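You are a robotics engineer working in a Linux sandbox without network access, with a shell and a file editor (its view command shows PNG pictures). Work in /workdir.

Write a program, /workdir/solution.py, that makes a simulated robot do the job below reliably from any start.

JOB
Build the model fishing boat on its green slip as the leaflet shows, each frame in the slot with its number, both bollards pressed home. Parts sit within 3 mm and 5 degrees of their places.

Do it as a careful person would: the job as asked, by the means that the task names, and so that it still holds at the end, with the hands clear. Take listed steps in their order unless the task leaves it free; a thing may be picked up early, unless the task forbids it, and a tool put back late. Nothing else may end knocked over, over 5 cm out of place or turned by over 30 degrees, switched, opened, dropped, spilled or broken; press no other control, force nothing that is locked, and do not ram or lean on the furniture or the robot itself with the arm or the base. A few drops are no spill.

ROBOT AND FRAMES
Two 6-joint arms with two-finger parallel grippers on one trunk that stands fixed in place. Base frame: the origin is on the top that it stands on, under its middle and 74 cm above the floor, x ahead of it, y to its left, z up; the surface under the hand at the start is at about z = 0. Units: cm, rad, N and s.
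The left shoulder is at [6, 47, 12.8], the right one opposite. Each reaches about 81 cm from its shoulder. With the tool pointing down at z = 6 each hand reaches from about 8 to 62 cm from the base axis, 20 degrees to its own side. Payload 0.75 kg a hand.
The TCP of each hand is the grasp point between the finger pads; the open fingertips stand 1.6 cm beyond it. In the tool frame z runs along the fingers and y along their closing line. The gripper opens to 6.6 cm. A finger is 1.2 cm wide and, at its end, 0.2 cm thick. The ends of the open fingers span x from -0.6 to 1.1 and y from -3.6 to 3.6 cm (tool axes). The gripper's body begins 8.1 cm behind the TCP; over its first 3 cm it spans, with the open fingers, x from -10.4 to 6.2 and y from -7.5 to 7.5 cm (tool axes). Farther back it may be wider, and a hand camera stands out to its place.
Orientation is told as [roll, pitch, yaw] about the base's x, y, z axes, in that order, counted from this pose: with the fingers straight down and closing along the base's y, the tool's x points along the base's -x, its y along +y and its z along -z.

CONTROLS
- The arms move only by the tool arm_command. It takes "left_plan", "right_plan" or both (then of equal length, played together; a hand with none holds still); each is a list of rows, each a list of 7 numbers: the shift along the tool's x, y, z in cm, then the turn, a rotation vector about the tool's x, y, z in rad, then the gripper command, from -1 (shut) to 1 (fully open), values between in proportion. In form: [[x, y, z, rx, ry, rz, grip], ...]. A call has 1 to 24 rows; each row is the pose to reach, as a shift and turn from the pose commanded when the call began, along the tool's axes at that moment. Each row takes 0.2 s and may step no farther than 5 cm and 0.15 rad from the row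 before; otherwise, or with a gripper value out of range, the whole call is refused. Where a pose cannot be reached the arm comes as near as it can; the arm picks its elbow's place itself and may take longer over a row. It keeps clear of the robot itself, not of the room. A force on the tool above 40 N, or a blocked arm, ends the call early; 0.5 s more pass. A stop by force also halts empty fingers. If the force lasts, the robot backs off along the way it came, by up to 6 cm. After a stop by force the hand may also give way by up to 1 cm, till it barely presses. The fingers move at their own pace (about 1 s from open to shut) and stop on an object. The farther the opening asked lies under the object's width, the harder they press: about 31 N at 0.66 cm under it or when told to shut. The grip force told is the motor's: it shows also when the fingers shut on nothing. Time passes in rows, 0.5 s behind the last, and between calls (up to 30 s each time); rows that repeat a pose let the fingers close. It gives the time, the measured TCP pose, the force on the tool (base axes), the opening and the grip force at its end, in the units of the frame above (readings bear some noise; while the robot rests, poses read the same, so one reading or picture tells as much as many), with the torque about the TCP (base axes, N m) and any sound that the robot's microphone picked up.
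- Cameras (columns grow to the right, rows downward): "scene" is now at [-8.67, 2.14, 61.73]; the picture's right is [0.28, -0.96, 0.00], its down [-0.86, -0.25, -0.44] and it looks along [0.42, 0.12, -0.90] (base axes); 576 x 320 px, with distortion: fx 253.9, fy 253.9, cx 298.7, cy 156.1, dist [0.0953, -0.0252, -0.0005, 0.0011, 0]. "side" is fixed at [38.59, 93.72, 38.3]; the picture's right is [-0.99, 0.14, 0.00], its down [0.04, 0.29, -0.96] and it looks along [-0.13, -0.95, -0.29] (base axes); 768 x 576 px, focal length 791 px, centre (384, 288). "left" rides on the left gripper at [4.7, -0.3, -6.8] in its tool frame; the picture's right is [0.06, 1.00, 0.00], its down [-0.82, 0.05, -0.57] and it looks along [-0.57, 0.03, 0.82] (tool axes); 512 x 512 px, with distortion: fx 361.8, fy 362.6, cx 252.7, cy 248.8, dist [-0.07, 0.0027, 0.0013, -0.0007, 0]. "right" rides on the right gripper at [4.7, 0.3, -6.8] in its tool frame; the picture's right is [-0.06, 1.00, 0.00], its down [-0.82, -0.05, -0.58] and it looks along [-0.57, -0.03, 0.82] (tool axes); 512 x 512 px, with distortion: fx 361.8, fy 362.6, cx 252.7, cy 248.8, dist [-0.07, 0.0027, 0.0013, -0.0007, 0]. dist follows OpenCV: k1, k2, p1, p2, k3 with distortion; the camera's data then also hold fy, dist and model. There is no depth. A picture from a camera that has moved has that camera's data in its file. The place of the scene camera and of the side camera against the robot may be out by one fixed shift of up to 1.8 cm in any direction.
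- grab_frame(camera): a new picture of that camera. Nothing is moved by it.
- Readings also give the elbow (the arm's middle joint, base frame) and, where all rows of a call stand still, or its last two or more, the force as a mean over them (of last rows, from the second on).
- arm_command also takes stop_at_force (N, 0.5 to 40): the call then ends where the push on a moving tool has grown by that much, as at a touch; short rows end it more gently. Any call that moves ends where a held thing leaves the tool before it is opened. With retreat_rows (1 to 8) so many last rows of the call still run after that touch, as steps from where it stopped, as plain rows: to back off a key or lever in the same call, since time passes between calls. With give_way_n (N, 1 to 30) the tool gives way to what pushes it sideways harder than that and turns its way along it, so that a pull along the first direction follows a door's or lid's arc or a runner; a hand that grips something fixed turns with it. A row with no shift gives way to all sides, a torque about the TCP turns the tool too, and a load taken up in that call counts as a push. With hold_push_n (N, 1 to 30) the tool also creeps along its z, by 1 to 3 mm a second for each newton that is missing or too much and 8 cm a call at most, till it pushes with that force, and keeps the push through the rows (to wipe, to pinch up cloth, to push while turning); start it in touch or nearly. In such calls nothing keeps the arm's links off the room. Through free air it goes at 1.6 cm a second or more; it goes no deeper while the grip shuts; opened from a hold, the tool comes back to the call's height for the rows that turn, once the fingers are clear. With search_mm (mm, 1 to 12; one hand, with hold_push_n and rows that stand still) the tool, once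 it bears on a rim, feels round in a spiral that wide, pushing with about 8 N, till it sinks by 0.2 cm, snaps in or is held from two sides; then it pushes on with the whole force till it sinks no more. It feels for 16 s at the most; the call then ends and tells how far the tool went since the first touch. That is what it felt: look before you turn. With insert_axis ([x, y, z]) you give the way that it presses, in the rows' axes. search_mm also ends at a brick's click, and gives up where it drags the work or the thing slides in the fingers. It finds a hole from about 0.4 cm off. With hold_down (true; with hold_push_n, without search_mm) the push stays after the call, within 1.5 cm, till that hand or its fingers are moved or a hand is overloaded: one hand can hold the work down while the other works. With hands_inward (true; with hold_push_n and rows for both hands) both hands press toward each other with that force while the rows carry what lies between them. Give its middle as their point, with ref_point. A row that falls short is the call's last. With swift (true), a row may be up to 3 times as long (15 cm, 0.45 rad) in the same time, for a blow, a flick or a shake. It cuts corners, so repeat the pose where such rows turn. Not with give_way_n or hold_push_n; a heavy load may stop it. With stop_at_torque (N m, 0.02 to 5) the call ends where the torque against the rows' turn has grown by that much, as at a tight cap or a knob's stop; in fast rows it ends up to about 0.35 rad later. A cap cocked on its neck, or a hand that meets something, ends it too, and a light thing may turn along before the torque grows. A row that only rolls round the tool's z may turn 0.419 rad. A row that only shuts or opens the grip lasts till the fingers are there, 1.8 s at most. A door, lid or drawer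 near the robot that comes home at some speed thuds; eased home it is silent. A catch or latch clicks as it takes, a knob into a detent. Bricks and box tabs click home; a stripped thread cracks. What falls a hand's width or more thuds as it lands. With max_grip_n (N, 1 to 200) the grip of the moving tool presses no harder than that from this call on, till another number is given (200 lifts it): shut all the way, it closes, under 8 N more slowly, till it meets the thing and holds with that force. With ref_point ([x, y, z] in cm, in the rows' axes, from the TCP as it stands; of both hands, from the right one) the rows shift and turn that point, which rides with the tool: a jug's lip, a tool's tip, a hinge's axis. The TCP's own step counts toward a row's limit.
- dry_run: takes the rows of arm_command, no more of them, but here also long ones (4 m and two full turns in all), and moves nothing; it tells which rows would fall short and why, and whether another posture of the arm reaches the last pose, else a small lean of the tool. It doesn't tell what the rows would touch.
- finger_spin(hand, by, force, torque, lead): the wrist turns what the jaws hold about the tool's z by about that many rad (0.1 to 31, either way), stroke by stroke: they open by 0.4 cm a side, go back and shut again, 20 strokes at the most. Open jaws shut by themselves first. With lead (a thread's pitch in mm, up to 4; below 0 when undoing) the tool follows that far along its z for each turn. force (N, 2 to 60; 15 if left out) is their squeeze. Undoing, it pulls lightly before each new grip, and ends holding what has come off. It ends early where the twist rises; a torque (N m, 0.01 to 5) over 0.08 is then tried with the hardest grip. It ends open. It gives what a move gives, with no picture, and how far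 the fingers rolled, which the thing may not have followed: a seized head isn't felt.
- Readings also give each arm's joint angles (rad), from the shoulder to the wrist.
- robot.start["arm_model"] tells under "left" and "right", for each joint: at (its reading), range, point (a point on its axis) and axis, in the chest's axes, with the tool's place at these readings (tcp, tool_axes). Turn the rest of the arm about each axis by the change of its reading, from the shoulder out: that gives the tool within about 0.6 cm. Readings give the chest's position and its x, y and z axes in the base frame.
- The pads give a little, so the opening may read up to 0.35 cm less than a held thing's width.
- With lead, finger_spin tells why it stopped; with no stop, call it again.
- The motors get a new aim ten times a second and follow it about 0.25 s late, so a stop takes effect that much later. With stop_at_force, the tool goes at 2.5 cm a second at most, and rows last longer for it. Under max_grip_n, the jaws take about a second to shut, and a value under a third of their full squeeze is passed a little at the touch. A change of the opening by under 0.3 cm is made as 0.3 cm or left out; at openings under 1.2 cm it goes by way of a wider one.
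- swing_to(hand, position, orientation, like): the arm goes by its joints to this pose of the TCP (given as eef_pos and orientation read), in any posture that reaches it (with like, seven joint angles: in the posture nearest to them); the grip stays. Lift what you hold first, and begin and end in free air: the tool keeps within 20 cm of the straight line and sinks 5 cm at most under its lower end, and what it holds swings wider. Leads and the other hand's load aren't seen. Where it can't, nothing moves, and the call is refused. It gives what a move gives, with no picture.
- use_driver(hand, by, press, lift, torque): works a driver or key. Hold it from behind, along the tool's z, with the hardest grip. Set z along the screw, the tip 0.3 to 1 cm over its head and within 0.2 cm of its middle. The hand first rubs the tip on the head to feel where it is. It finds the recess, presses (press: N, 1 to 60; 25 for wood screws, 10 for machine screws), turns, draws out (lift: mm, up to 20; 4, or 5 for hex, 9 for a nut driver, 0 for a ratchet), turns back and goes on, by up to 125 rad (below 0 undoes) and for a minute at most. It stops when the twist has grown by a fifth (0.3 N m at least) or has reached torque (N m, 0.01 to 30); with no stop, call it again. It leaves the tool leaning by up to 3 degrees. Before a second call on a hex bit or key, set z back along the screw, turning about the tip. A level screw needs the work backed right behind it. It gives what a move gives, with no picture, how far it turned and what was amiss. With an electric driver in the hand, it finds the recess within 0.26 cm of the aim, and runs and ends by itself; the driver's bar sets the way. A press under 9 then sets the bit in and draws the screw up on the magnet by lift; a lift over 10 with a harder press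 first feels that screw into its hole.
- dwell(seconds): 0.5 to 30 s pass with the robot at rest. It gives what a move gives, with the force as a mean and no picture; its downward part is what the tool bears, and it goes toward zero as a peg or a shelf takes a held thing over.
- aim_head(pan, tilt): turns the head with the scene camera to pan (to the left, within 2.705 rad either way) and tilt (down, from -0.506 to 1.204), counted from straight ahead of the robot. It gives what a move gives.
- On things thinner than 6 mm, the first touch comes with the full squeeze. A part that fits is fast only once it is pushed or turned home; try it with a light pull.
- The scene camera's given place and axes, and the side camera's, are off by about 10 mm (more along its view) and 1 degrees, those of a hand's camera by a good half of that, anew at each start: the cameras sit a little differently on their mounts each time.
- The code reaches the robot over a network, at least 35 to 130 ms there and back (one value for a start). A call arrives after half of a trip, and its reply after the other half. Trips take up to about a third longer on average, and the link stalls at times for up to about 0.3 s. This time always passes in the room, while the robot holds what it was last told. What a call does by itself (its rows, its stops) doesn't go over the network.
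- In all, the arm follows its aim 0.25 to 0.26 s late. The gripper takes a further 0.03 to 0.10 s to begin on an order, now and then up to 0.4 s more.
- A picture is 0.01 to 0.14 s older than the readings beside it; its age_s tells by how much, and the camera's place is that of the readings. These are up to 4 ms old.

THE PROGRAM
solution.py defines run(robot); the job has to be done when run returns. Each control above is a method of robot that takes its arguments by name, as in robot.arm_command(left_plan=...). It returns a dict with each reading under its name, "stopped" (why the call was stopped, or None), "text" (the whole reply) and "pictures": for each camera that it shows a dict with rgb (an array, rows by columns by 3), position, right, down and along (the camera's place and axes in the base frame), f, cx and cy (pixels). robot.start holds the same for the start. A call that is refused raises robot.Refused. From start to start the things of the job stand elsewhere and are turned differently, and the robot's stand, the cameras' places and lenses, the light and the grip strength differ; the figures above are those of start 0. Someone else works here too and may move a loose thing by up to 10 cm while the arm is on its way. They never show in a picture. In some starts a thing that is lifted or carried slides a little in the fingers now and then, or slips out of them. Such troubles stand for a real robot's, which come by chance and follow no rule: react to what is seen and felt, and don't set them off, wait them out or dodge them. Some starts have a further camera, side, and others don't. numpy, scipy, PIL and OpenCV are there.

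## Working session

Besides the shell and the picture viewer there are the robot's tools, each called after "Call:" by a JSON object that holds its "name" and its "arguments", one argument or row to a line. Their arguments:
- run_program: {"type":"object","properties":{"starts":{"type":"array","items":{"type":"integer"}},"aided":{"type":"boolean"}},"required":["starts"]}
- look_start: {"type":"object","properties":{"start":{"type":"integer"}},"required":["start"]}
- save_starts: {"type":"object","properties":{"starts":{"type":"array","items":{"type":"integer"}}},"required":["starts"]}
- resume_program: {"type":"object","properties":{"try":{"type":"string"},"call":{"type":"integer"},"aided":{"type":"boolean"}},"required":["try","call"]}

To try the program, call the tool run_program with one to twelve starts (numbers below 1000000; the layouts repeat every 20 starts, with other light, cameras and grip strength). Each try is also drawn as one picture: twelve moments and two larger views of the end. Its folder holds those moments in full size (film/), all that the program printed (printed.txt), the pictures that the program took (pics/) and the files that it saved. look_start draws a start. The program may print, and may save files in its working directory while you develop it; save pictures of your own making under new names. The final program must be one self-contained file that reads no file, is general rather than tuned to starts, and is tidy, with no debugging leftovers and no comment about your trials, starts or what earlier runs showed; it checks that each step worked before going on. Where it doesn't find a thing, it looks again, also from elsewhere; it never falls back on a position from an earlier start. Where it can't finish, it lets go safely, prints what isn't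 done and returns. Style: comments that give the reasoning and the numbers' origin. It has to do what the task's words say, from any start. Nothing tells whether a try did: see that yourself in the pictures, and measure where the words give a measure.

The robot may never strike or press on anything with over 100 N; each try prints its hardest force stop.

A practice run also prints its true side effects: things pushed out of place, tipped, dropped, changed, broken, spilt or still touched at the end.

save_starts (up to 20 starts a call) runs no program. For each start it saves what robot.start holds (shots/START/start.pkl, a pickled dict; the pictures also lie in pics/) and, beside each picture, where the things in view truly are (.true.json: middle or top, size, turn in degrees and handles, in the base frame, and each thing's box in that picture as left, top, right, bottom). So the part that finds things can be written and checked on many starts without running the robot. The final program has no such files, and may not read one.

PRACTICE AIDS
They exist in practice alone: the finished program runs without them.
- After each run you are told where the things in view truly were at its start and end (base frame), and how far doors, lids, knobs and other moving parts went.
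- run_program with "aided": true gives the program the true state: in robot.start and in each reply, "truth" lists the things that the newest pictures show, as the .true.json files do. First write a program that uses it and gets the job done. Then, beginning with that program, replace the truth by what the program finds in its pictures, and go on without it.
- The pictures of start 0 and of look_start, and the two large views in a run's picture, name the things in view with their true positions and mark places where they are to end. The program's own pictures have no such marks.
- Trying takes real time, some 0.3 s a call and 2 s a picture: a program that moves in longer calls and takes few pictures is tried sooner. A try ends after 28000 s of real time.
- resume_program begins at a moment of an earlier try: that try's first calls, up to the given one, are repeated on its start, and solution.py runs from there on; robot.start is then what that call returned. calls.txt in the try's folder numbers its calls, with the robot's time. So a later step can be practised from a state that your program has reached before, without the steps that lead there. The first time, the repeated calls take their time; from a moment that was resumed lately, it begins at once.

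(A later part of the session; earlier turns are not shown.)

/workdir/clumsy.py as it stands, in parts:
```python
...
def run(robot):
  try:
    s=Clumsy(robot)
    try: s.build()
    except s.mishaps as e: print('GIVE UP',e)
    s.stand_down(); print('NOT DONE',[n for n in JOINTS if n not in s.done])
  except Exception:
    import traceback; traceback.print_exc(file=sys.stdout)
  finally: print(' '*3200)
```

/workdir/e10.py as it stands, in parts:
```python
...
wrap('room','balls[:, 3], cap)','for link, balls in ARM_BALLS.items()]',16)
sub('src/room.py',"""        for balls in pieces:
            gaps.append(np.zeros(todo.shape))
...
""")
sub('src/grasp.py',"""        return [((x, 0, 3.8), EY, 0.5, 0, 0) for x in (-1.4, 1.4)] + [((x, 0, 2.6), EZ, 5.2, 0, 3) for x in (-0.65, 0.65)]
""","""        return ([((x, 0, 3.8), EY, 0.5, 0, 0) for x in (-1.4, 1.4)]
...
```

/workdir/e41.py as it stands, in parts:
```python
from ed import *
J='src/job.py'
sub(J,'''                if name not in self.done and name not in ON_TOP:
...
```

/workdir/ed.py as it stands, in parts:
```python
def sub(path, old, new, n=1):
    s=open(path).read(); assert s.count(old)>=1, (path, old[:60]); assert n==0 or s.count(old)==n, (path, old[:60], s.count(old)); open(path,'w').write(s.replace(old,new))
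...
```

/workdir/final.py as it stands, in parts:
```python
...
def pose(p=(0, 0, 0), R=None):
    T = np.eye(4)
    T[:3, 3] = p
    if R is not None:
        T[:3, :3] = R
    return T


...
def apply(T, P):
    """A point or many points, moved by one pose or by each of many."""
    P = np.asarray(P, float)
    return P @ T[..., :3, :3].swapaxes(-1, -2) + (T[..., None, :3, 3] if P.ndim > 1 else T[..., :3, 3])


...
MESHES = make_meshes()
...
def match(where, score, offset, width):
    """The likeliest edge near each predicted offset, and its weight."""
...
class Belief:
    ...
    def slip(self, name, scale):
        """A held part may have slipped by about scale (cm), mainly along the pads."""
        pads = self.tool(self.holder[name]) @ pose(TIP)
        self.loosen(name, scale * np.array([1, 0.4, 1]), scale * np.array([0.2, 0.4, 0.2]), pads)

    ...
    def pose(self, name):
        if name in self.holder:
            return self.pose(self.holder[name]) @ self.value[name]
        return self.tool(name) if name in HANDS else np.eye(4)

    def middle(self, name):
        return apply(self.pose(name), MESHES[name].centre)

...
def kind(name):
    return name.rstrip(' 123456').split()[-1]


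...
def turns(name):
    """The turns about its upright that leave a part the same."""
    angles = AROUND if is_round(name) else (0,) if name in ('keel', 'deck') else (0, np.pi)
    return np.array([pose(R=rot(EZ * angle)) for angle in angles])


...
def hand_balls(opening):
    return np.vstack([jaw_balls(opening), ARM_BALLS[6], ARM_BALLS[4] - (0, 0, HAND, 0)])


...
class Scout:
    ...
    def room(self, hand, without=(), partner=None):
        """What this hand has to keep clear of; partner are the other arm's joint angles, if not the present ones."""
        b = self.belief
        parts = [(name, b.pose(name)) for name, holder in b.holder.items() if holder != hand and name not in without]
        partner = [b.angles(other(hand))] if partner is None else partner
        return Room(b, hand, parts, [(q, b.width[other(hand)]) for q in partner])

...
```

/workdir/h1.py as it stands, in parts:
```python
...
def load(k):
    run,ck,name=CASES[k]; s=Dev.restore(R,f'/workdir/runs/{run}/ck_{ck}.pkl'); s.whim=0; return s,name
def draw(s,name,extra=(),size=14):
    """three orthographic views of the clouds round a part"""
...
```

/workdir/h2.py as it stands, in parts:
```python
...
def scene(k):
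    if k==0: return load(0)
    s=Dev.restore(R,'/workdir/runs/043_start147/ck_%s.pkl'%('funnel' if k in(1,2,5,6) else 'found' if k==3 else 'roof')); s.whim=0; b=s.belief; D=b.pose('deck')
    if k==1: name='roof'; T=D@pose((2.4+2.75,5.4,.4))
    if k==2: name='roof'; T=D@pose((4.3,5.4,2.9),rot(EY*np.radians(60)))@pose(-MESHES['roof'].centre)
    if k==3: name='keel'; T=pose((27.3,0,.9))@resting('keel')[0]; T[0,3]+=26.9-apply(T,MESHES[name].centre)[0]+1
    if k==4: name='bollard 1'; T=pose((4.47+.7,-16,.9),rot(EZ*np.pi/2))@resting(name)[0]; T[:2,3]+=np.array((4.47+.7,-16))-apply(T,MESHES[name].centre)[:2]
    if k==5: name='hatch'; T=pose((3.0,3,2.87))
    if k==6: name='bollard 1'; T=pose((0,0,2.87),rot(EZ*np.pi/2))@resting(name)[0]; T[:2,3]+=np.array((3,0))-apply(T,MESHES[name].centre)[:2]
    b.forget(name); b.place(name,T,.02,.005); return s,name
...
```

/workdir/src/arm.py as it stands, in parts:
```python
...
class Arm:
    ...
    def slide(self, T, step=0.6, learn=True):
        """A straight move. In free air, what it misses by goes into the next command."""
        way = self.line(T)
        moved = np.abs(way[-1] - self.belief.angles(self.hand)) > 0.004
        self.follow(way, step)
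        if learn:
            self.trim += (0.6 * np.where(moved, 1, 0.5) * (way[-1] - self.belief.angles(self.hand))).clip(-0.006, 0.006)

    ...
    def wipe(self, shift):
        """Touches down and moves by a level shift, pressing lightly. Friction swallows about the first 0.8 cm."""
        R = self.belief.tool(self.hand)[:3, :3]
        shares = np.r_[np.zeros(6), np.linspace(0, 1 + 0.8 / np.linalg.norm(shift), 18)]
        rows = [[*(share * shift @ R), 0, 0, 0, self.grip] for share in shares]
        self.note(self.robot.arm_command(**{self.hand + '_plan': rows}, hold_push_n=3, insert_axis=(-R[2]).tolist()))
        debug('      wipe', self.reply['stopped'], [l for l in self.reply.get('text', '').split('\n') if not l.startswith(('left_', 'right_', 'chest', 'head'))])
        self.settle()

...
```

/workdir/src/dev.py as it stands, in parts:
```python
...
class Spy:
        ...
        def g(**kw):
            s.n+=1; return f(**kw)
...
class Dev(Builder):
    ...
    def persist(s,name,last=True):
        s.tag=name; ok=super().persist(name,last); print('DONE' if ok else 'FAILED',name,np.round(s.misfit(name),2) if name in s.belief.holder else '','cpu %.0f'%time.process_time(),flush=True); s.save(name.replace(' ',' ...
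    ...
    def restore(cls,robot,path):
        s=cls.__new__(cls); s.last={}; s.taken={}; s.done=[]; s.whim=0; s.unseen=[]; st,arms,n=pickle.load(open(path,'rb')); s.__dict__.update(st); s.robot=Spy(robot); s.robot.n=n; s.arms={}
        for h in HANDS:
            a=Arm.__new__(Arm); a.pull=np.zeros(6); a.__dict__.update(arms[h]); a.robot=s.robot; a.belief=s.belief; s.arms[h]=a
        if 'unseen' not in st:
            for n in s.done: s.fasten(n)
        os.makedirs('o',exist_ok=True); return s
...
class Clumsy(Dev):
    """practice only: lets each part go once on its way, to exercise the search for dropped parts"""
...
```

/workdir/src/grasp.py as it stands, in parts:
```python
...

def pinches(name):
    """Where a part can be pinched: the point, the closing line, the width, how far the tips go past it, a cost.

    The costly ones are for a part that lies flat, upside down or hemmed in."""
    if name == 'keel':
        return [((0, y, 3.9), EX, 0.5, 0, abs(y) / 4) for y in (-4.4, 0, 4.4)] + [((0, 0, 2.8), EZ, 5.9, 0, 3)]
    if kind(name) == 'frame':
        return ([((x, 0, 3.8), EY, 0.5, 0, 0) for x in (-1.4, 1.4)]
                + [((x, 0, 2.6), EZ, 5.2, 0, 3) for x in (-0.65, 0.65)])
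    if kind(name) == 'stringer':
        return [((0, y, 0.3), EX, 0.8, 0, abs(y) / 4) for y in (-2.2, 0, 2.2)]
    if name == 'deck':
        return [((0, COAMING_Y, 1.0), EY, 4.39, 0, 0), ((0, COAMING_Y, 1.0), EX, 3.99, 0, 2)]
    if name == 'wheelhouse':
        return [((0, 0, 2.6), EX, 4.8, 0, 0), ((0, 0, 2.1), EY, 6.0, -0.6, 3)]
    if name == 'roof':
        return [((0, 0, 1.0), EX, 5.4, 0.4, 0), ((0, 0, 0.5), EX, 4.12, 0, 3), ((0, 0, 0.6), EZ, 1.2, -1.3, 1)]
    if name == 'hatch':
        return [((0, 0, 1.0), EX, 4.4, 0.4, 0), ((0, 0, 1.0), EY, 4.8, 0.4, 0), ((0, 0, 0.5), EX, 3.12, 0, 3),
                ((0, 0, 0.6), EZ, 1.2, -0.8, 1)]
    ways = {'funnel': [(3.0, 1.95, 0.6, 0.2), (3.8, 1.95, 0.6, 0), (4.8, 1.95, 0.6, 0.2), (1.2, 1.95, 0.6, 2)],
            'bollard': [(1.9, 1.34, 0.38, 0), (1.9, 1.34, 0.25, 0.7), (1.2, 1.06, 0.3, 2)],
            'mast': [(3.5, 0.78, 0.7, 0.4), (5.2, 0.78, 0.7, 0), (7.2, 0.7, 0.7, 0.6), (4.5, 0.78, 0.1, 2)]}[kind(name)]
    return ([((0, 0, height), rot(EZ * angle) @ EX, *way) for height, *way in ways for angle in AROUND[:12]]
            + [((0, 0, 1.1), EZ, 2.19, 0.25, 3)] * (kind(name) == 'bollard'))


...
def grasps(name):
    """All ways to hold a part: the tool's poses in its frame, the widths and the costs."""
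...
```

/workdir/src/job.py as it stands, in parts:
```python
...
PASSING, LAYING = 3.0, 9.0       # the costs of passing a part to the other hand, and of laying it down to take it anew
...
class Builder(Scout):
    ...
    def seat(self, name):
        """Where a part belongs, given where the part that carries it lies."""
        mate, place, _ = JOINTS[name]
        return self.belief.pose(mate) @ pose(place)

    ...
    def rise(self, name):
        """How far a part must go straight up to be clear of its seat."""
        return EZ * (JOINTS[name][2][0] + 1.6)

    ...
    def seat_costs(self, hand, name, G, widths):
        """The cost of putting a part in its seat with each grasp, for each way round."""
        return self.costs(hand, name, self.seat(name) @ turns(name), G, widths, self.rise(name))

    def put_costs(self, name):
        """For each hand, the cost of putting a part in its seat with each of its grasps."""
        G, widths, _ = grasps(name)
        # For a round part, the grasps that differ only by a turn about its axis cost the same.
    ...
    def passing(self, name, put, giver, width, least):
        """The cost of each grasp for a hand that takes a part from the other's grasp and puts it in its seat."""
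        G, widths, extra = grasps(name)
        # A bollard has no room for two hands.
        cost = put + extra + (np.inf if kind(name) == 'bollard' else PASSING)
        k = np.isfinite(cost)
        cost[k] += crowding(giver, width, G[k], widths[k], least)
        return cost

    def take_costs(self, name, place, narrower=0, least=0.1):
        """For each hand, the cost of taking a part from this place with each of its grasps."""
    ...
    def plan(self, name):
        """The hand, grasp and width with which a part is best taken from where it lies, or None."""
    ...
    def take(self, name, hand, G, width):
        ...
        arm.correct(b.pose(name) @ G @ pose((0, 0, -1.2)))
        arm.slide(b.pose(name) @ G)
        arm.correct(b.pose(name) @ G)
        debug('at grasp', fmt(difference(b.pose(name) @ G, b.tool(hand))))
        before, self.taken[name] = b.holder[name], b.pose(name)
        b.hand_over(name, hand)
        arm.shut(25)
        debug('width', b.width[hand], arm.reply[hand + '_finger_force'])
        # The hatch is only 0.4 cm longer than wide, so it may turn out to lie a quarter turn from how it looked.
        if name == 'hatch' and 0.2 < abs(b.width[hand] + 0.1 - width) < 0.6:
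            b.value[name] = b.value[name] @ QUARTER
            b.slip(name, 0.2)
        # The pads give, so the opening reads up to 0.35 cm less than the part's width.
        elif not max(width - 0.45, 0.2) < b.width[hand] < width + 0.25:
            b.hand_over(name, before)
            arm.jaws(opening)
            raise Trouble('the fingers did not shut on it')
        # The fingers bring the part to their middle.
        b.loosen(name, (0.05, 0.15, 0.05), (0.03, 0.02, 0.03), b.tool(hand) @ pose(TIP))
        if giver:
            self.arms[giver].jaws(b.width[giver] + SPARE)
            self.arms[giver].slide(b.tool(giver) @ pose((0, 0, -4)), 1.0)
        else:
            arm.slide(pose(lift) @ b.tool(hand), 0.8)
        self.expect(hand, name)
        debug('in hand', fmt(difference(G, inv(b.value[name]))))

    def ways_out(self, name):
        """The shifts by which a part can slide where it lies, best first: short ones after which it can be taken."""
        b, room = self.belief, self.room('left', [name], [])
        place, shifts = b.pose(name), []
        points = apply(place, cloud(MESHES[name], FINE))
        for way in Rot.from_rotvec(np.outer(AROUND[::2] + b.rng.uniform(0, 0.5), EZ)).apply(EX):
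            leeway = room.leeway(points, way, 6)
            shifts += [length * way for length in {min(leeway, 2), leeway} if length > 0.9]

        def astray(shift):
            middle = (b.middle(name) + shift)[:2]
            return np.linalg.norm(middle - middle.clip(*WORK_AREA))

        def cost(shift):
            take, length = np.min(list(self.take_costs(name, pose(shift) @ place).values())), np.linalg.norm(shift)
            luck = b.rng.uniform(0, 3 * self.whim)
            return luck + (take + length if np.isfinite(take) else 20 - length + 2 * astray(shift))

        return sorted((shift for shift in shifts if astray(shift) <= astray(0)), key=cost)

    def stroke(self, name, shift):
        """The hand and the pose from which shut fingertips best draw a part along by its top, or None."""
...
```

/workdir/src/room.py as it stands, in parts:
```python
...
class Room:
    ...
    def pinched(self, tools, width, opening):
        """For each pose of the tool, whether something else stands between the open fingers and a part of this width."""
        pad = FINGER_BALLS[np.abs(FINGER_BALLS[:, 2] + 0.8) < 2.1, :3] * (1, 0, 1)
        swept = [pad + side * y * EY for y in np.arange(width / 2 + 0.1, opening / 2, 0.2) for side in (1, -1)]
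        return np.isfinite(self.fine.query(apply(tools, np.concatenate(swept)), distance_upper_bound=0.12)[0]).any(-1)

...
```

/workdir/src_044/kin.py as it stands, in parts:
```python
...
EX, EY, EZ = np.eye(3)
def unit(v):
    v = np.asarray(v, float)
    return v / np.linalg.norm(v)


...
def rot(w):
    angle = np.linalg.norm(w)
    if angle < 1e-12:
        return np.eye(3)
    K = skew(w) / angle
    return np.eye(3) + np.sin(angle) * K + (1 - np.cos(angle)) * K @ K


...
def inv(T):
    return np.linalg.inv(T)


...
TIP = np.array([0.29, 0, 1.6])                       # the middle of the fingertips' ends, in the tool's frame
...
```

```bash
cd /workdir && python - <<'E'
from ed import *
sub('src/room.py','For each pose of the tool, whether something else stands between the open fingers and a part of this width.','For each pose of the tool, whether anything stands between the open fingers and a part of this width.')
sub('src/arm.py','first 0.8 cm','first 1.2 cm'); sub('src/arm.py','1 + 0.8 / np','1 + 1.2 / np')
sub('clumsy.py','s=Clumsy(robot)','s=Clumsy(robot); s.NEAR,s.FAR=.55,1.')
E
mkdir -p ck && cp runs/043_start147/ck_{trouble5,funnel,found,roof}.pkl ck/ && sed -i "s#/workdir/runs/043_start147/ck_#/workdir/ck/ck_#" h2.py && sed -i "s#/workdir/runs/{run}/ck_#/workdir/ck/ck_#" h1.py && cat r1.py | head -20; rm -rf runs/04[0-2]_* runs/043*/o runs/043*/ck_* runs/046* runs/044*/pics; du -sh . ; df -h /workdir | tail -1; cp clumsy.py solution.py; python build.py
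```

```text
import sys; sys.path.insert(0,'/workdir/src')
from dev import *
from mont import mont
CASES=[('041_start147','frame 2',[66,67,71],'trouble3',(11.2,29.6,3.8)),('041_start147','frame 2',[68,70,74],'trouble3',(11.2,29.6,3.8)),('041_start147','frame 3',[79,82,84],'trouble4',(20.4,34.7,2.9)),
 ('041_start147','frame 3',[80,81,83],'trouble4',(20.4,34.7,2.9)),('041_start157','keel',[25,27,28],'trouble1',(21.4,-.5,5.4)),('041_start147','frame 6',[143,144,147],'trouble8',(0.3,38.6,3.6)),
 ('042_start147','keel',[25,26,27],'trouble1',(23.4,.2,5.4)),('042_start157','keel',[27,28,29],'trouble1',(27.5,-2.6,3.8)),('042_start157','keel',[36,37,38],'trouble1',(27.5,-2.6,3.8))
 ,('043_start147','wheelhouse',[279,280,281],'trouble17',(19.9,-21.6,3))]
class R: start=None; Refused=Exception
def load(run,name,k):
    data,hand,b=pickle.load(open(f'runs/{run}/o/{k:03d}.pkl','rb')); b.forget(name); pic=Picture(data); b.see(pic,hand); return b,pic,hand
if __name__=='__main__':
  ims=[]
  for run,name,ks,ck,truth in [CASES[int(i)] for i in sys.argv[1].split(',')]:
    lost=Dev.restore(R(),f'runs/{run}/ck_{ck}.pkl').belief.pose(name); m=apply(lost,MESHES[name].centre)
    L=[load(run,name,k) for k in ks]; t=time.process_time(); marks=Marks(name,L[0][1]); tr=[Traces(*x,marks,np.r_[m[:2],3]) for x in L]
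    best=rummage(name,tr,lost,3.5,5,[lost,L[0][0].pose(JOINTS[name][0])@pose(JOINTS[name][1])],np.random.default_rng(0))
    print(name,ks,'%.0f s'%(time.process_time()-t),'truth',truth,'lost',m.round(1))
    for (b,pic,hand),one in zip(L,tr):
        im=pic.rgb[...,::-1].copy(); D=one.distance.repeat(2,1).repeat(2,2); im[D[BINS:].min(0)==0]=(255,0,255); im[D[:BINS].min(0)==0]=(255,255,0)
        if best and 0:
339M	.
/dev/vda        252G  2.6G   79G   4% /
2935 lines; too long: []
undefined set() unused set()
```

Call:
{"name": "run_program", "arguments": {
  "starts": [161,162],
  "aided": true
}}

```text
start 161: the program ran to its end; ended at 3957 s after 1926 calls; force stops 0; side effects: none; picture: runs/047_start161/film.png
truly, at the start (base frame, cm): boat keel middle [51.3, -5.1, 5.4], turned -90.0 degrees; red dot frame middle [30.7, 28.5, 3.5], turned 0.0 degrees; orange dot frame middle [46.3, 28.5, 3.5], turned 0.0 degrees; yellow dot frame middle [35.9, 28.5, 3.5], turned 0.0 degrees; green dot frame middle [51.5, 28.5, 3.5], turned 0.0 degrees; blue dot frame middle [41.1, 28.5, 3.5], turned 0.0 degrees; purple dot frame middle [25.5, 28.5, 3.5], turned 0.0 degrees; deck stringer middle [40.5, 15.8, 2.2], turned 0.0 degrees; deck stringer middle [40.5, 19.4, 2.2], turned 0.0 degrees; boat deck middle [41.7, -5.0, 2.7], turned -90.0 degrees; white wheelhouse middle [36.7, -38.8, 3.0], turned -14.0 degrees; wheelhouse roof middle [49.5, -39.6, 2.1], turned -105.0 degrees; hatch cover middle [49.2, -28.6, 1.5], turned 146.0 degrees; boat funnel middle [52.9, -46.9, 3.8], turned 30.0 degrees; tall mast middle [30.0, -27.5, 7.2], turned -90.0 degrees; short mast middle [30.0, -32.5, 5.4], turned -90.0 degrees
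truly, at the end (base frame, cm): boat keel middle [27.9, -5.1, 7.6], turned -90.0 degrees; red dot frame middle [27.8, 6.0, 8.1], turned -90.0 degrees; orange dot frame middle [27.9, 1.6, 8.1], turned -90.0 degrees; yellow dot frame middle [27.9, -2.7, 8.1], turned -90.0 degrees; green dot frame middle [27.9, -7.1, 8.1], turned 90.0 degrees; blue dot frame middle [27.9, -11.5, 8.1], turned -90.0 degrees; purple dot frame middle [27.9, -15.9, 8.1], turned 90.0 degrees; deck stringer middle [25.3, -2.7, 10.3], turned 90.0 degrees; deck stringer middle [30.5, -2.6, 10.3], turned -90.0 degrees; boat deck middle [27.9, -4.9, 11.6], turned -90.0 degrees; white wheelhouse middle [27.9, 0.5, 13.2], turned 90.0 degrees; wheelhouse roof middle [27.9, 0.5, 15.2], turned -90.0 degrees; hatch cover middle [28.0, -9.5, 12.3], turned -90.0 degrees; boat funnel middle [27.9, -4.7, 14.0], turned 42.0 degrees; tall mast middle [28.0, -14.1, 17.4], turned -49.0 degrees; short mast middle [27.9, 5.9, 15.6], turned 47.0 degrees

start 162: the program ran to its end; ended at 5315 s after 2202 calls; force stops 0; side effects: none; picture: runs/047_start162/film.png
truly, at the start (base frame, cm): boat keel middle [51.3, -5.1, 5.4], turned -90.0 degrees; red dot frame middle [30.7, 28.5, 3.5], turned 0.0 degrees; orange dot frame middle [46.3, 28.5, 3.5], turned 0.0 degrees; yellow dot frame middle [35.9, 28.5, 3.5], turned 0.0 degrees; green dot frame middle [51.5, 28.5, 3.5], turned 0.0 degrees; blue dot frame middle [41.1, 28.5, 3.5], turned 0.0 degrees; purple dot frame middle [25.5, 28.5, 3.5], turned 0.0 degrees; deck stringer middle [40.5, 15.8, 2.2], turned 0.0 degrees; deck stringer middle [40.5, 19.4, 2.2], turned 0.0 degrees; boat deck middle [41.7, -5.0, 2.7], turned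 -90.0 degrees; white wheelhouse middle [46.8, -27.2, 3.0], turned 0.0 degrees; wheelhouse roof middle [43.9, -48.4, 1.2], turned -11.0 degrees; hatch cover middle [34.7, -32.8, 1.5], turned 83.0 degrees; boat funnel middle [52.5, -40.7, 3.8], turned 44.0 degrees; tall mast middle [30.0, -27.5, 7.2], turned -90.0 degrees; short mast middle [30.0, -32.5, 5.4], turned -90.0 degrees
truly, at the end (base frame, cm): boat keel middle [27.0, -5.6, 7.6], turned -88.0 degrees; red dot frame middle [26.5, 5.5, 8.1], turned 92.0 degrees; orange dot frame middle [26.7, 1.1, 8.1], turned -88.0 degrees; yellow dot frame middle [26.9, -3.3, 8.1], turned -88.0 degrees; green dot frame middle [27.0, -7.7, 8.1], turned -88.0 degrees; blue dot frame middle [27.2, -12.1, 8.1], turned -88.0 degrees; purple dot frame middle [27.4, -16.5, 8.1], turned -88.0 degrees; deck stringer middle [29.4, -3.2, 10.3], turned -88.0 degrees; deck stringer middle [24.3, -3.3, 10.3], turned -88.0 degrees; boat deck middle [46.3, -2.5, 1.8], turned -94.0 degrees; white wheelhouse middle [47.0, -27.8, 3.0], turned 0.0 degrees; wheelhouse roof middle [44.1, -49.3, 1.1], turned -6.0 degrees; hatch cover middle [35.0, -33.4, 1.5], turned 83.0 degrees; boat funnel middle [52.8, -41.3, 3.8], turned 44.0 degrees; tall mast middle [30.2, -28.1, 7.2], turned -90.0 degrees; short mast middle [30.3, -33.1, 5.4], turned -90.0 degrees
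```

```bash
cd /workdir && cat > lg2.py <<'E'
import sys,glob,re
for r in sorted(glob.glob(f'runs/{int(sys.argv[1]):03d}_start'+(sys.argv[2] if len(sys.argv)>2 else '*'))):
    print('==',r); out=[]; prev=None
    for l in open(r+'/printed.txt'):
        l=l.rstrip()
        if not re.match(r'LET GO|DONE|FAILED|NOT DONE|GIVE|drag |recheck|BUG|Trace|\w+Error|Looking|[a-z]+( \w+)?: ',l) or 'let go for' in l: continue
        l=re.sub(r' +',' ',l); m=re.match(r'DONE (.*) \[',l)
        l='ok\n' if m else re.sub(r'^[a-z]+( \w+)?: ','!',l)[:70].replace('LET GO ','')
        if l==prev: out.append('"')
        else: out.append(l)
        prev=l
    print(' '.join(out))
E
python lg2.py 47
```

```text
== runs/047_start161
keel [ 8.7 2.1 12.4] ok
 frame 1 [-2.6 33.5 7.1] ok
 frame 2 [13. 33.6 6.9] !neither hand can get at it " " FAILED frame 2 [ 44.37 117.95] cpu 140 frame 3 [12. 7.8 13.9] ok
 frame 4 [ 5.1 8.6 15.7] !neither hand can get at it " " FAILED frame 4 [ 7.7 137.03] cpu 206 frame 5 [ 4.7 11.3 15.9] ok
 frame 6 [ 1.6 14.7 17.3] ok
 " drag frame 4 left [-0.6 2.7 0. ] at [-0.3 -0.4 0.7] [-0.17 -0.28 -0.95 !it had to be dragged drag frame 4 left [-0.6 3.4 0. ] at [ 0.5 -0.3 0.7] [-0.03 -0.48 -0.88 !it had to be dragged ok
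 stringer 1 [ 4.1 7.3 16.9] ok
 stringer 2 [ 7.7 7.7 13.5] ok
 deck [ 4.4 0.6 16.7] ok
 wheelhouse [ 2.7 2.9 18.2] ok
 hatch [ 5.7 -7.4 14.4] ok
 funnel [ 7.8 -4.8 16.9] ok
 roof [12. -5.1 17.3] ok
 bollard 1 [ 0.1 -32.6 4.9] ok
 bollard 2 [ -9.4 -17.1 4. ] !the boat is not where it was ok
 tall mast [ 1.9 -13.5 21.3] ok
 short mast [10.6 -3.3 27.3] ok
 NOT DONE []
== runs/047_start162
keel [ 9.4 2.2 12.6] ok
 frame 1 [-2.6 33.5 7. ] !neither hand can get at it " " FAILED frame 1 [ 44.55 119.7 ] cpu 109 frame 2 [12.9 33.5 6.7] ok
 frame 3 [ 0.2 -2.2 18. ] ok
 frame 4 [ 5.9 10.4 14.9] ok
 frame 5 [ 2.5 8.7 16.7] ok
 frame 6 [ 0.1 11.1 17.9] ok
 " stringer 1 [ 6.5 6.8 17. ] !neither hand can get at it " " FAILED stringer 1 [15.82 25.04] cpu 330 stringer 2 [ 6.9 6.1 13.6] !neither hand can get at it " " FAILED stringer 2 [ 9.07 17.96] cpu 367 drag stringer 1 left [1. 5.9 0. ] at [-0.5 0.2 0.8] [-0.09 -0.06 -0.99 !it had to be dragged drag stringer 1 left [1.4 5.8 0. ] at [-0.4 -0.1 0.8] [-0.06 -0.14 -0. !it had to be dragged drag stringer 1 left [3.3 5. 0. ] at [-0.2 -0.2 1. ] [-0.27 -0.35 -0.9 !it had to be dragged drag stringer 1 left [2. 5.7 0. ] at [ 0. -0.3 0.9] [-0.43 -0.23 -0.87 !it had to be dragged drag stringer 1 left [4.4 4.1 0. ] at [-0.3 -0.1 0.9] [-0.26 -0.02 -0. !it had to be dragged drag stringer 1 right [-0.5 6. 0. ] at [-0.2 0.6 0.9] [ 0.6 0.32 -0.73 !it had to be dragged drag stringer 1 right [-1.2 -5.9 0. ] at [-0. 0.6 1.1] [ 0.62 0.28 -0. !it had to be dragged drag stringer 1 right [-4.7 -3.7 0. ] at [0.1 0.4 1.1] [ 0.62 0.44 -0. !it had to be dragged drag stringer 1 right [-5. -3.3 0. ] at [0.2 0.2 0.9] [ 0.71 0.11 -0.6 !it had to be dragged drag stringer 1 right [-5.9 1.3 0. ] at [0.1 0. 0.9] [ 0.49 0.09 -0.87 !it had to be dragged FAILED stringer 1 [15.88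 0.28] cpu 714 !the fingers did not shut on it drag stringer 2 left [2.2 5.6 0. ] at [-0.4 -0. 0.9] [-0.22 -0.13 -0.9 !it had to be dragged drag stringer 2 right [ 0.2 -6. 0. ] at [-0.2 -3.8 0.9] [-0.68 0.11 -0 !it had to be dragged !the fingers did not shut on it ok
 !it is not where it was !neither hand can get at it " " FAILED stringer 1 [13.87 3.07] cpu 860 drag stringer 1 right [-2. -0.4 0. ] at [-0.1 -0.3 0.8] [ 0.43 -0.11 - !it had to be dragged !neither hand can get at it drag stringer 1 left [0.4 0.9 0. ] at [-0.1 -0.4 0.9] [-0.54 -0.17 -0. !it had to be dragged drag stringer 1 left [-0.3 -6. 0. ] at [0. 0.1 1.1] [-0.53 -0.41 -0.74 !it had to be dragged drag stringer 1 right [ 0.5 -6. 0. ] at [-0.1 1. 0.9] [-0.63 0.09 -0.7 !it had to be dragged drag stringer 1 left [0.7 6. 0. ] at [-0. 2.2 1. ] [-0.61 -0.28 -0.74] !it had to be dragged !neither hand can get at it drag stringer 1 left [-0.3 1.2 0. ] at [0.4 0. 0.8] [-0.5 -0.2 -0.84] !it had to be dragged drag stringer 1 left [0.4 1.2 0. ] at [0. 0.4 1.1] [-0.62 -0.4 -0.67] !it had to be dragged drag stringer 1 left [3.3 5. 0. ] at [ 0.3 -0.3 0.9] [-0.49 -0.42 -0.7 !it had to be dragged FAILED stringer 1 [14.67 1.96] cpu 1038 !it is not where it was !neither hand can get at it " " FAILED stringer 1 [9.39 0.73] cpu 1068 drag stringer 1 left [0.4 2. 0. ] at [ 0.6 -0.7 0.9] [-0.47 -0.43 -0.7 !it had to be dragged drag stringer 1 left [ 0.2 -3. 0. ] at [ 0.2 -0.9 0.9] [-0.53 -0.31 -0 !it had to be dragged drag stringer 1 left [1.9 5.7 0. ] at [ 0.5 -0.7 0.8] [-0.48 -0.37 -0. !it had to be dragged drag stringer 1 left [-0.4 -3. 0. ] at [ 0.4 -0.9 0.9] [-0.51 -0.35 -0 !it had to be dragged drag stringer 1 left [-0.4 2. 0. ] at [-0.2 0.3 1. ] [-0.55 -0.28 -0.7 !it had to be dragged drag stringer 1 left [-0.9 5.9 0. ] at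 [-0.3 -0.5 1.1] [-0.53 -0.33 -0 !it had to be dragged drag stringer 1 left [-0.5 6. 0. ] at [-0.3 0.4 0.9] [-0.38 -0.01 -0.9 !it had to be dragged ok
 deck [ 3.7 1.9 17.5] !neither hand can get at it " " FAILED deck [ 19.67 179.37] cpu 1255 drag deck right [4.2 4.3 0. ] at [ 0.2 -0.3 1.4] [ 0.31 0.1 -0.95] !it had to be dragged drag deck left [0.9 5.9 0. ] at [ 0.5 -0. 1.4] [ 0.29 -0.31 -0.91] !it had to be dragged drag deck right [-1.3 -4.3 0. ] at [0.3 0.6 1.5] [ 0.21 0.45 -0.87] !it had to be dragged drag deck right [-1.9 5.7 0. ] at [0.5 0.5 1.4] [ 0.06 0.39 -0.92] !it is not where it was !the slip is not where it was drag deck left [0.2 2. 0. ] at [0.5 0. 1.3] [ 0.21 -0.47 -0.86] !it had to be dragged drag deck right [-0.3 -2. 0. ] at [0.3 0.6 1.4] [ 0.21 0.33 -0.92] !it had to be dragged drag deck right [-4.4 -1.1 0. ] at [ 0.2 -0.2 1.3] [ 0.2 0.02 -0.98] !it had to be dragged drag deck right [ 1.5 -2. 0. ] at [-0.6 0.3 1.4] [-0.12 0.55 -0.83] !it had to be dragged drag deck right [ 0.5 -1.9 0. ] at [ 0.3 -0. 1.3] [ 0.2 0.08 -0.98] !it had to be dragged FAILED deck [ 21.52 179.78] cpu 1352 NOT DONE ['deck', 'wheelhouse', 'hatch', 'funnel', 'roof', 'bollard 1'
```

```bash
cd /workdir && grep -A1 "RECOVER stringer\|RECOVER deck" runs/047_start162/printed.txt | grep -v "^--" | paste - - | awk '{printf "%s%s:%s@%s ",$2,($3=="CHECKPOINT"?"":$3),$(NF-2),$NF}' | sed 's/stringer/s/g;s/trouble//g'; echo; cat > h3.py <<'E'
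from h1 import *
rows=[]
for a in sys.argv[2:]:
    ck,name=a.split(':'); s=Dev.restore(R,f'/workdir/runs/{sys.argv[1]}/ck_trouble{ck}.pkl'); s.whim=0; b=s.belief
    print(a,b.middle(name).round(1),b.pose(name)[:3,:3].round(2).tolist()); g=s.plan(name)
    extra=[(apply(b.pose(name)@g[1],hand_balls(g[2]+.5)[:,:3]),(0,160,0))] if g else []
    rows.append(draw(s,name,extra,9))
cv2.imwrite('/workdir/v/a.png',cv2.resize(np.vstack([cv2.erode(r,np.ones((2,2))) for r in rows]),None,fx=.75,fy=.75,interpolation=cv2.INTER_AREA))
E
```

```text
s1:10@869 s1:11@892 s1:12@900 s2:13@927 s2:14@947 s2:15@954 s1:16@972 s1:17@994 s1:18@1016 s1:19@1037 s1:20@1058 s1:21@1163 s1:22@1213 s1:23@1232 s1:24@1252 s2:25@1285 s2:26@1303 s2:27@1326 s2:28@1384 s1:29@1489 s1:30@1502 s1:31@1509 s1:32@1527 s1:33@1581 s1:34@1596 s1:35@1615 s1:36@1633 s1:37@1654 s1:38@1671 s1:39@1692 s1:40@1712 s1:41@1736 s1:42@1750 s1:43@1757 s1:44@1779 s1:45@1797 s1:46@1815 s1:47@1831 s1:48@1848 s1:49@1867 s1:50@1889 deck:51@1997 deck:52@2018 deck:53@2025 deck:54@2047 deck:55@2064 deck:56@2085 deck:57@2096 deck:58@2106 deck:59@2124 deck:60@2140 deck:61@2155 deck:62@2177 
```

```bash
cd /workdir && python h3.py 047_start162 "11:stringer 1" "14:stringer 2" "30:stringer 1" "42:stringer 1" "52:deck"
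```

```text
11:stringer 1 [8.8 7.5 2.6] [[0.91, -0.34, -0.24], [0.36, 0.93, 0.04], [0.21, -0.12, 0.97]]
14:stringer 2 [8.5 4.8 2.5] [[0.95, -0.25, 0.19], [0.23, 0.96, 0.14], [-0.21, -0.09, 0.97]]
30:stringer 1 [ -5.8 -10.9   1.4] [[1.0, 0.0, 0.01], [-0.0, 1.0, 0.01], [-0.01, -0.01, 1.0]]
42:stringer 1 [4.7 4.6 1.3] [[1.0, 0.0, 0.02], [-0.0, 1.0, -0.0], [-0.02, 0.0, 1.0]]
52:deck [15.2 -0.8  2.3] [[-0.99, 0.14, 0.02], [0.14, 0.99, -0.05], [-0.02, -0.05, -1.0]]
```

View /workdir/v/a.png

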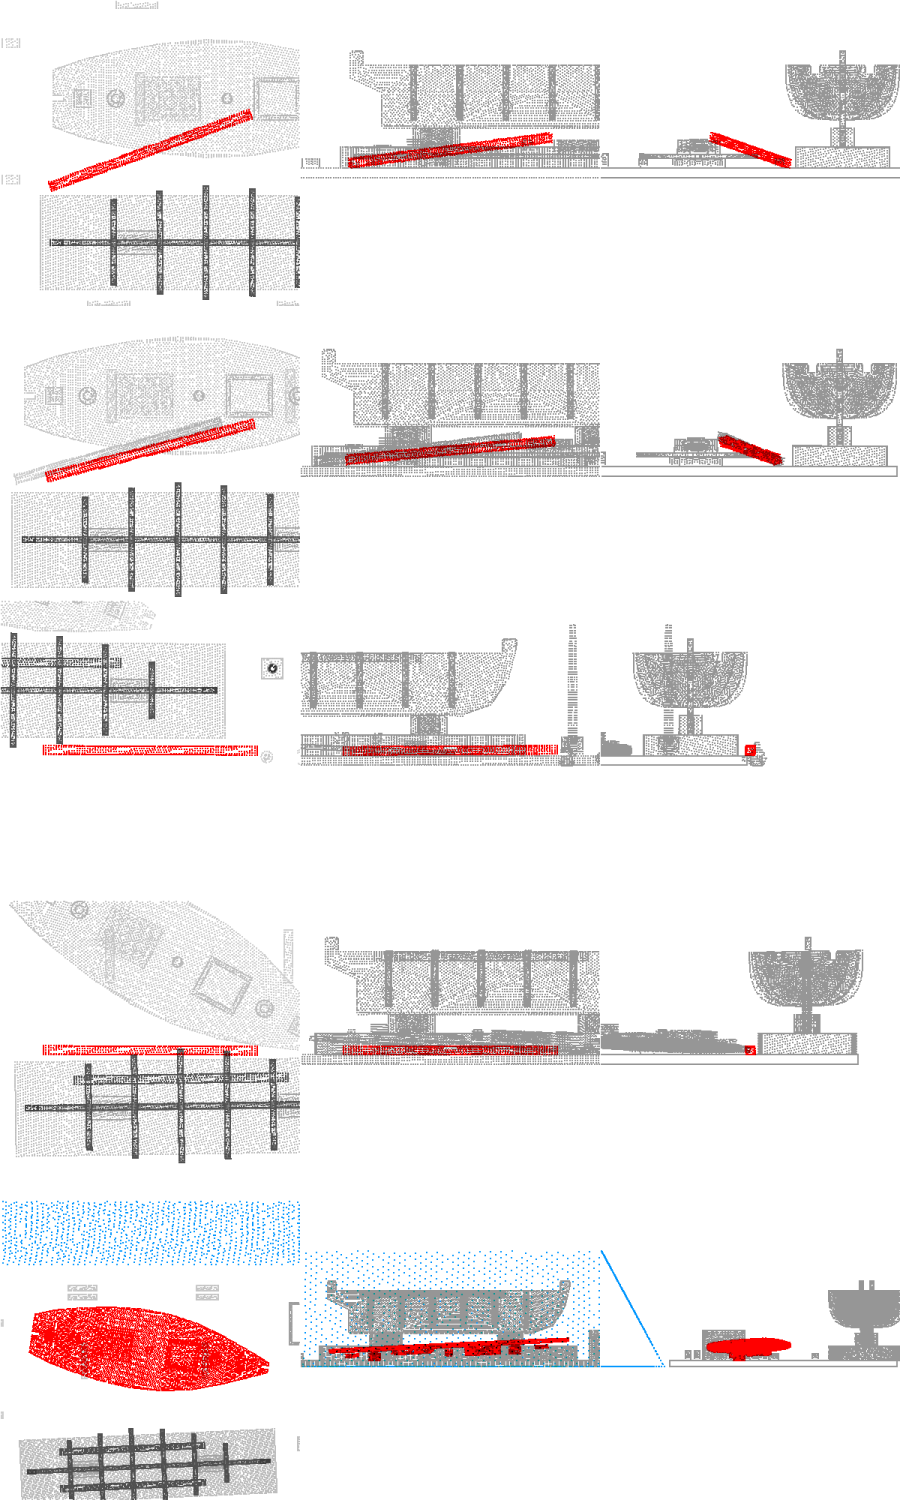

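```bash
cd /workdir && cp runs/047_start162/ck_trouble{11,14,30,42,52,62}.pkl ck/ && grep -n "def axes" -A7 src/kin.py; grep -n "def rot\b\|def rot(\|def unit" -A3 src/kin.py; python - <<'E'
from ed import *
sub('src/grasp.py','''        return [((0, y, 3.9), EX, 0.5, 0, abs(y) / 4) for y in (-4.4, 0, 4.4)] + [((0, 0, 2.8), EZ, 5.9, 0, 3)]''',
'''        return [way for y in (-4.4, 0, 4.4) for way in (((0, y, 3.9), EX, 0.5, 0, abs(y) / 4),
                                                        ((0, y, 2.8), EZ, 5.9, 0, 3 + abs(y) / 2))]''')
sub('src/grasp.py','''        return [((0, y, 0.3), EX, 0.8, 0, abs(y) / 4) for y in (-2.2, 0, 2.2)]''',
'''        return [((0, side * y, 0.3), EX, 0.8, 0, cost) for y, cost in ((2.2, 0.55), (6.6, 5), (9.6, 7))
                for side in (-1, 1)] + [((0, 0, 0.3), EX, 0.8, 0, 0)]''')
sub('src/grasp.py','''        return [((0, COAMING_Y, 1.0), EY, 4.39, 0, 0), ((0, COAMING_Y, 1.0), EX, 3.99, 0, 2)]''',
'''        rim = [((side * x, y, DECK_THICK), side * EX if y < 16 else EY)
               for x, y in ((5.4, -2), (5.55, 1.5), (5.3, 5), (1.5, 16.8)) for side in (-1, 1)]
        return ([((0, COAMING_Y, 1.0), EY, 4.39, 0, 0), ((0, COAMING_Y, 1.0), EX, 3.99, 0, 2)]
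                + [edge_pinch(corner, outward, slant) for corner, outward in rim for slant in (0, 0.73, 0.87)])''')
sub('src/grasp.py','''def pinches(name):''','''def edge_pinch(corner, outward, slant):
    """A pinch of the deck's faces at a corner of its edge, with the finger on that side reaching 1 cm past it.

    When the deck lies upside down, the hand's body clears the ground only at a slant of about 0.7 rad."""
    along, closing = np.sin(slant) * EZ - np.cos(slant) * outward, np.cos(slant) * EZ + np.sin(slant) * outward
    reach = 1.2 - 0.5 * slant
    width = (DECK_THICK + reach * np.sin(slant)) / np.cos(slant)
    return corner + reach * along - width / 2 * closing, closing, width, 0, 4 + 8 * slant + 2 * outward[1]


def pinches(name):''')
sub('src/grasp.py','with the finger on that side reaching 1 cm past it.','which the finger on that side passes by about 1 cm.')
sub('src/job.py','''        # The pads give, so the opening reads up to 0.35 cm less than the part's width.
        elif not max(width - 0.45, 0.2) < b.width[hand] < width + 0.25:''','''        # The pads give, so the opening reads up to 0.35 cm less than the part's width.
        elif not max(width - 0.45 - slanted, 0.2) < b.width[hand] < width + 0.25 + 0.5 * slanted:''')
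sub('src/job.py','''        # The hatch is only 0.4 cm longer''','''        slanted = name == 'deck' and 0.5 < abs(G[2, 1]) < 0.9
        # The hatch is only 0.4 cm longer''')
sub('src/job.py','''        else:
            arm.slide(pose(lift) @ b.tool(hand), 0.8)
''','''        else:
            if slanted:
                self.prise(hand, name)
            arm.slide(pose(lift) @ b.tool(hand), 0.8)
''')
sub('src/job.py','''    def ways_out(self, name):''','''    def prise(self, hand, name):
        """Raises the edge of a plate that is pinched at a slant. It tips on its far edge till it is flat in the pads."""
        b, corners = self.belief, MESHES[name].V
        T, tool = b.pose(name), b.tool(hand)
        axis = np.cross(T[:3, 2], tool[:3, 1]) * np.sign(T[:3, 2] @ tool[:3, 1])
        tips = pose(apply(tool, TIP))
        tipped = tips @ pose(R=rot(unit(axis) * np.arcsin(np.linalg.norm(axis)))) @ inv(tips) @ T
        far = corners[apply(tipped, corners)[:, 2].argmin()]
        b.value[name] = inv(tool) @ tipped
        b.slip(name, 0.4)
        self.arms[hand].slide(pose(apply(T, far) - apply(tipped, far)) @ tool, 0.6, False)

    def ways_out(self, name):''')
sub('src/job.py','''        cost = put + extra + (np.inf if kind(name) == 'bollard' else PASSING)''','''        cost = put + extra + (np.inf if kind(name) == 'bollard' else PASSING)''')
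E
cat > h3.py <<'E'
from h1 import *
rows=[]
for a in sys.argv[1:]:
    ck,name=a.split(':'); s=Dev.restore(R,f'/workdir/ck/ck_trouble{ck}.pkl'); s.whim=0; b=s.belief; t=time.process_time()
    print(a,b.middle(name).round(1),len(grasps(name)[0])); g=s.plan(name); print('%.0f s'%(time.process_time()-t))
    extra=[(apply(b.pose(name)@g[1],hand_balls(g[2]+.5)[:,:3]),(0,160,0))] if g else []
    if not g:
        for w in s.ways_out(name)[:3]: print('   way',w.round(1),np.min(list(s.take_costs(name,pose(w)@b.pose(name)).values())).round(1),bool(s.stroke(name,w)))
    rows.append(draw(s,name,extra,9))
cv2.imwrite('/workdir/v/a.png',cv2.resize(np.vstack([cv2.erode(r,np.ones((2,2))) for r in rows[-2:]]),None,fx=.75,fy=.75,interpolation=cv2.INTER_AREA))
E
python h3.py "11:stringer 1" "14:stringer 2" "30:stringer 1" "42:stringer 1" "52:deck" "62:deck"
```

```text
50:def axes(z, y):
51-    """The rotation with this z axis whose y axis is nearest to y."""
52-    z = unit(z)
53-    y = unit(np.asarray(y, float) - z * np.dot(y, z))
54-    return np.column_stack([np.cross(y, z), y, z])
55-
56-
57-def nudge(step):
11:def unit(v):
12-    v = np.asarray(v, float)
13-    return v / np.linalg.norm(v)
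14-
--
20:def rot(w):
21-    angle = np.linalg.norm(w)
22-    if angle < 1e-12:
23-        return np.eye(3)
11:stringer 1 [8.8 7.5 2.6] 244
plan stringer 1 right 9.14 put 1.3 [ 0.  -9.6  0.3] [ 0.    0.71 -0.71] [ 0.   -0.71 -0.71]
1 s
14:stringer 2 [8.5 4.8 2.5] 244
plan stringer 2 right 16.24 put 1.35 [ 0.  -9.6  0.3] [ 0.    0.5  -0.87] [-0.    0.87  0.5 ]
1 s
30:stringer 1 [ -5.8 -10.9   1.4] 244
plan stringer 1 right 12.46 put 1.63 [ 0.  -9.6  0.3] [ 0.    0.5  -0.87] [ 0.   -0.87 -0.5 ]
0 s
42:stringer 1 [4.7 4.6 1.3] 244
0 s
   way [-0.3  5.7  0. ] inf True
   way [-0.1  2.   0. ] inf True
52:deck [15.2 -0.8  2.3] 384
plan deck left 17.25 put inf [-1.5 15.7  0.5] [-0.   -0.64  0.76] [ 1. -0.  0.]
1 s
62:deck [19.5  1.4  1.8] 384
plan deck left 16.47 put inf [-1.5 15.7  0.5] [-0.26 -0.72  0.64] [ 0.97 -0.19  0.17]
0 s
```

```bash
cd /workdir && python - <<'E'
from ed import *
sub('src/job.py','''        """The cost of putting a part in its seat with each grasp, for each way round."""
        return self.costs(hand, name, self.seat(name) @ turns(name), G, widths, self.rise(name))''','''        """The cost of putting a part in its seat with each grasp, for each way round.

        A long part that is held by one end would turn in the fingers at the first touch."""
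        by_end = np.linalg.norm(apply(G, TIP) - MESHES[name].centre, axis=1) > 6.2
        costs = self.costs(hand, name, self.seat(name) @ turns(name), G, widths, self.rise(name))
        return np.where(by_end, np.inf, costs)''')
E
python h3.py "11:stringer 1" "52:deck"; python build.py
cat > solution.py <<'E'
import sys; sys.path.insert(0,'/workdir/src')
from dev import *
def run(robot):
  try:
    s=Dev.restore(robot,'/workdir/ck/ck_trouble52.pkl')
    s.persist('deck',False)
  except Exception:
    import traceback; traceback.print_exc(file=sys.stdout)
  finally: print(' '*3200)
E
rm -rf runs/047_start161/o runs/047_start161/ck_*
```

```text
11:stringer 1 [8.8 7.5 2.6] 244
plan stringer 1 right 12.88 put inf [ 0.  -9.6  0.3] [ 0.    0.71 -0.71] [ 0.   -0.71 -0.71]
1 s
52:deck [15.2 -0.8  2.3] 384
plan deck left 17.25 put inf [-1.5 15.7  0.5] [-0.   -0.64  0.76] [ 1. -0.  0.]
1 s
2969 lines; too long: [2444]
undefined set() unused set()
```

Call:
{"name": "resume_program", "arguments": {
  "try": "047_start162",
  "call": 2018,
  "aided": true
}}

```text
start 162: the program ran to its end; ended at 5333 s after 245 calls; force stops 0; side effects: none; picture: runs/048_start162/film.png
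truly, at the start (base frame, cm): boat keel middle [51.3, -5.1, 5.4], turned -90.0 degrees; red dot frame middle [30.7, 28.5, 3.5], turned 0.0 degrees; orange dot frame middle [46.3, 28.5, 3.5], turned 0.0 degrees; yellow dot frame middle [35.9, 28.5, 3.5], turned 0.0 degrees; green dot frame middle [51.5, 28.5, 3.5], turned 0.0 degrees; blue dot frame middle [41.1, 28.5, 3.5], turned 0.0 degrees; purple dot frame middle [25.5, 28.5, 3.5], turned 0.0 degrees; deck stringer middle [40.5, 15.8, 2.2], turned 0.0 degrees; deck stringer middle [40.5, 19.4, 2.2], turned 0.0 degrees; boat deck middle [41.7, -5.0, 2.7], turned -90.0 degrees; white wheelhouse middle [46.8, -27.2, 3.0], turned 0.0 degrees; wheelhouse roof middle [43.9, -48.4, 1.2], turned -11.0 degrees; hatch cover middle [34.7, -32.8, 1.5], turned 83.0 degrees; boat funnel middle [52.5, -40.7, 3.8], turned 44.0 degrees; tall mast middle [30.0, -27.5, 7.2], turned -90.0 degrees; short mast middle [30.0, -32.5, 5.4], turned -90.0 degrees
truly, at the end (base frame, cm): boat keel middle [27.0, -5.6, 7.6], turned -88.0 degrees; red dot frame middle [26.5, 5.5, 8.1], turned 93.0 degrees; orange dot frame middle [26.7, 1.1, 8.1], turned -87.0 degrees; yellow dot frame middle [26.9, -3.3, 8.1], turned -87.0 degrees; green dot frame middle [27.1, -7.7, 8.1], turned -87.0 degrees; blue dot frame middle [27.3, -12.1, 8.1], turned -87.0 degrees; purple dot frame middle [27.5, -16.4, 8.1], turned -87.0 degrees; deck stringer middle [29.5, -3.2, 10.3], turned -88.0 degrees; deck stringer middle [24.3, -3.2, 10.3], turned -88.0 degrees; boat deck middle [27.0, -5.4, 11.6], turned -88.0 degrees; white wheelhouse middle [47.0, -27.9, 3.0], turned 0.0 degrees; wheelhouse roof middle [44.1, -49.3, 1.1], turned -5.0 degrees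; hatch cover middle [34.9, -33.5, 1.5], turned 83.0 degrees; boat funnel middle [52.7, -41.4, 3.8], turned 44.0 degrees; tall mast middle [30.2, -28.2, 7.2], turned -90.0 degrees; short mast middle [30.2, -33.2, 5.4], turned -90.0 degrees
```

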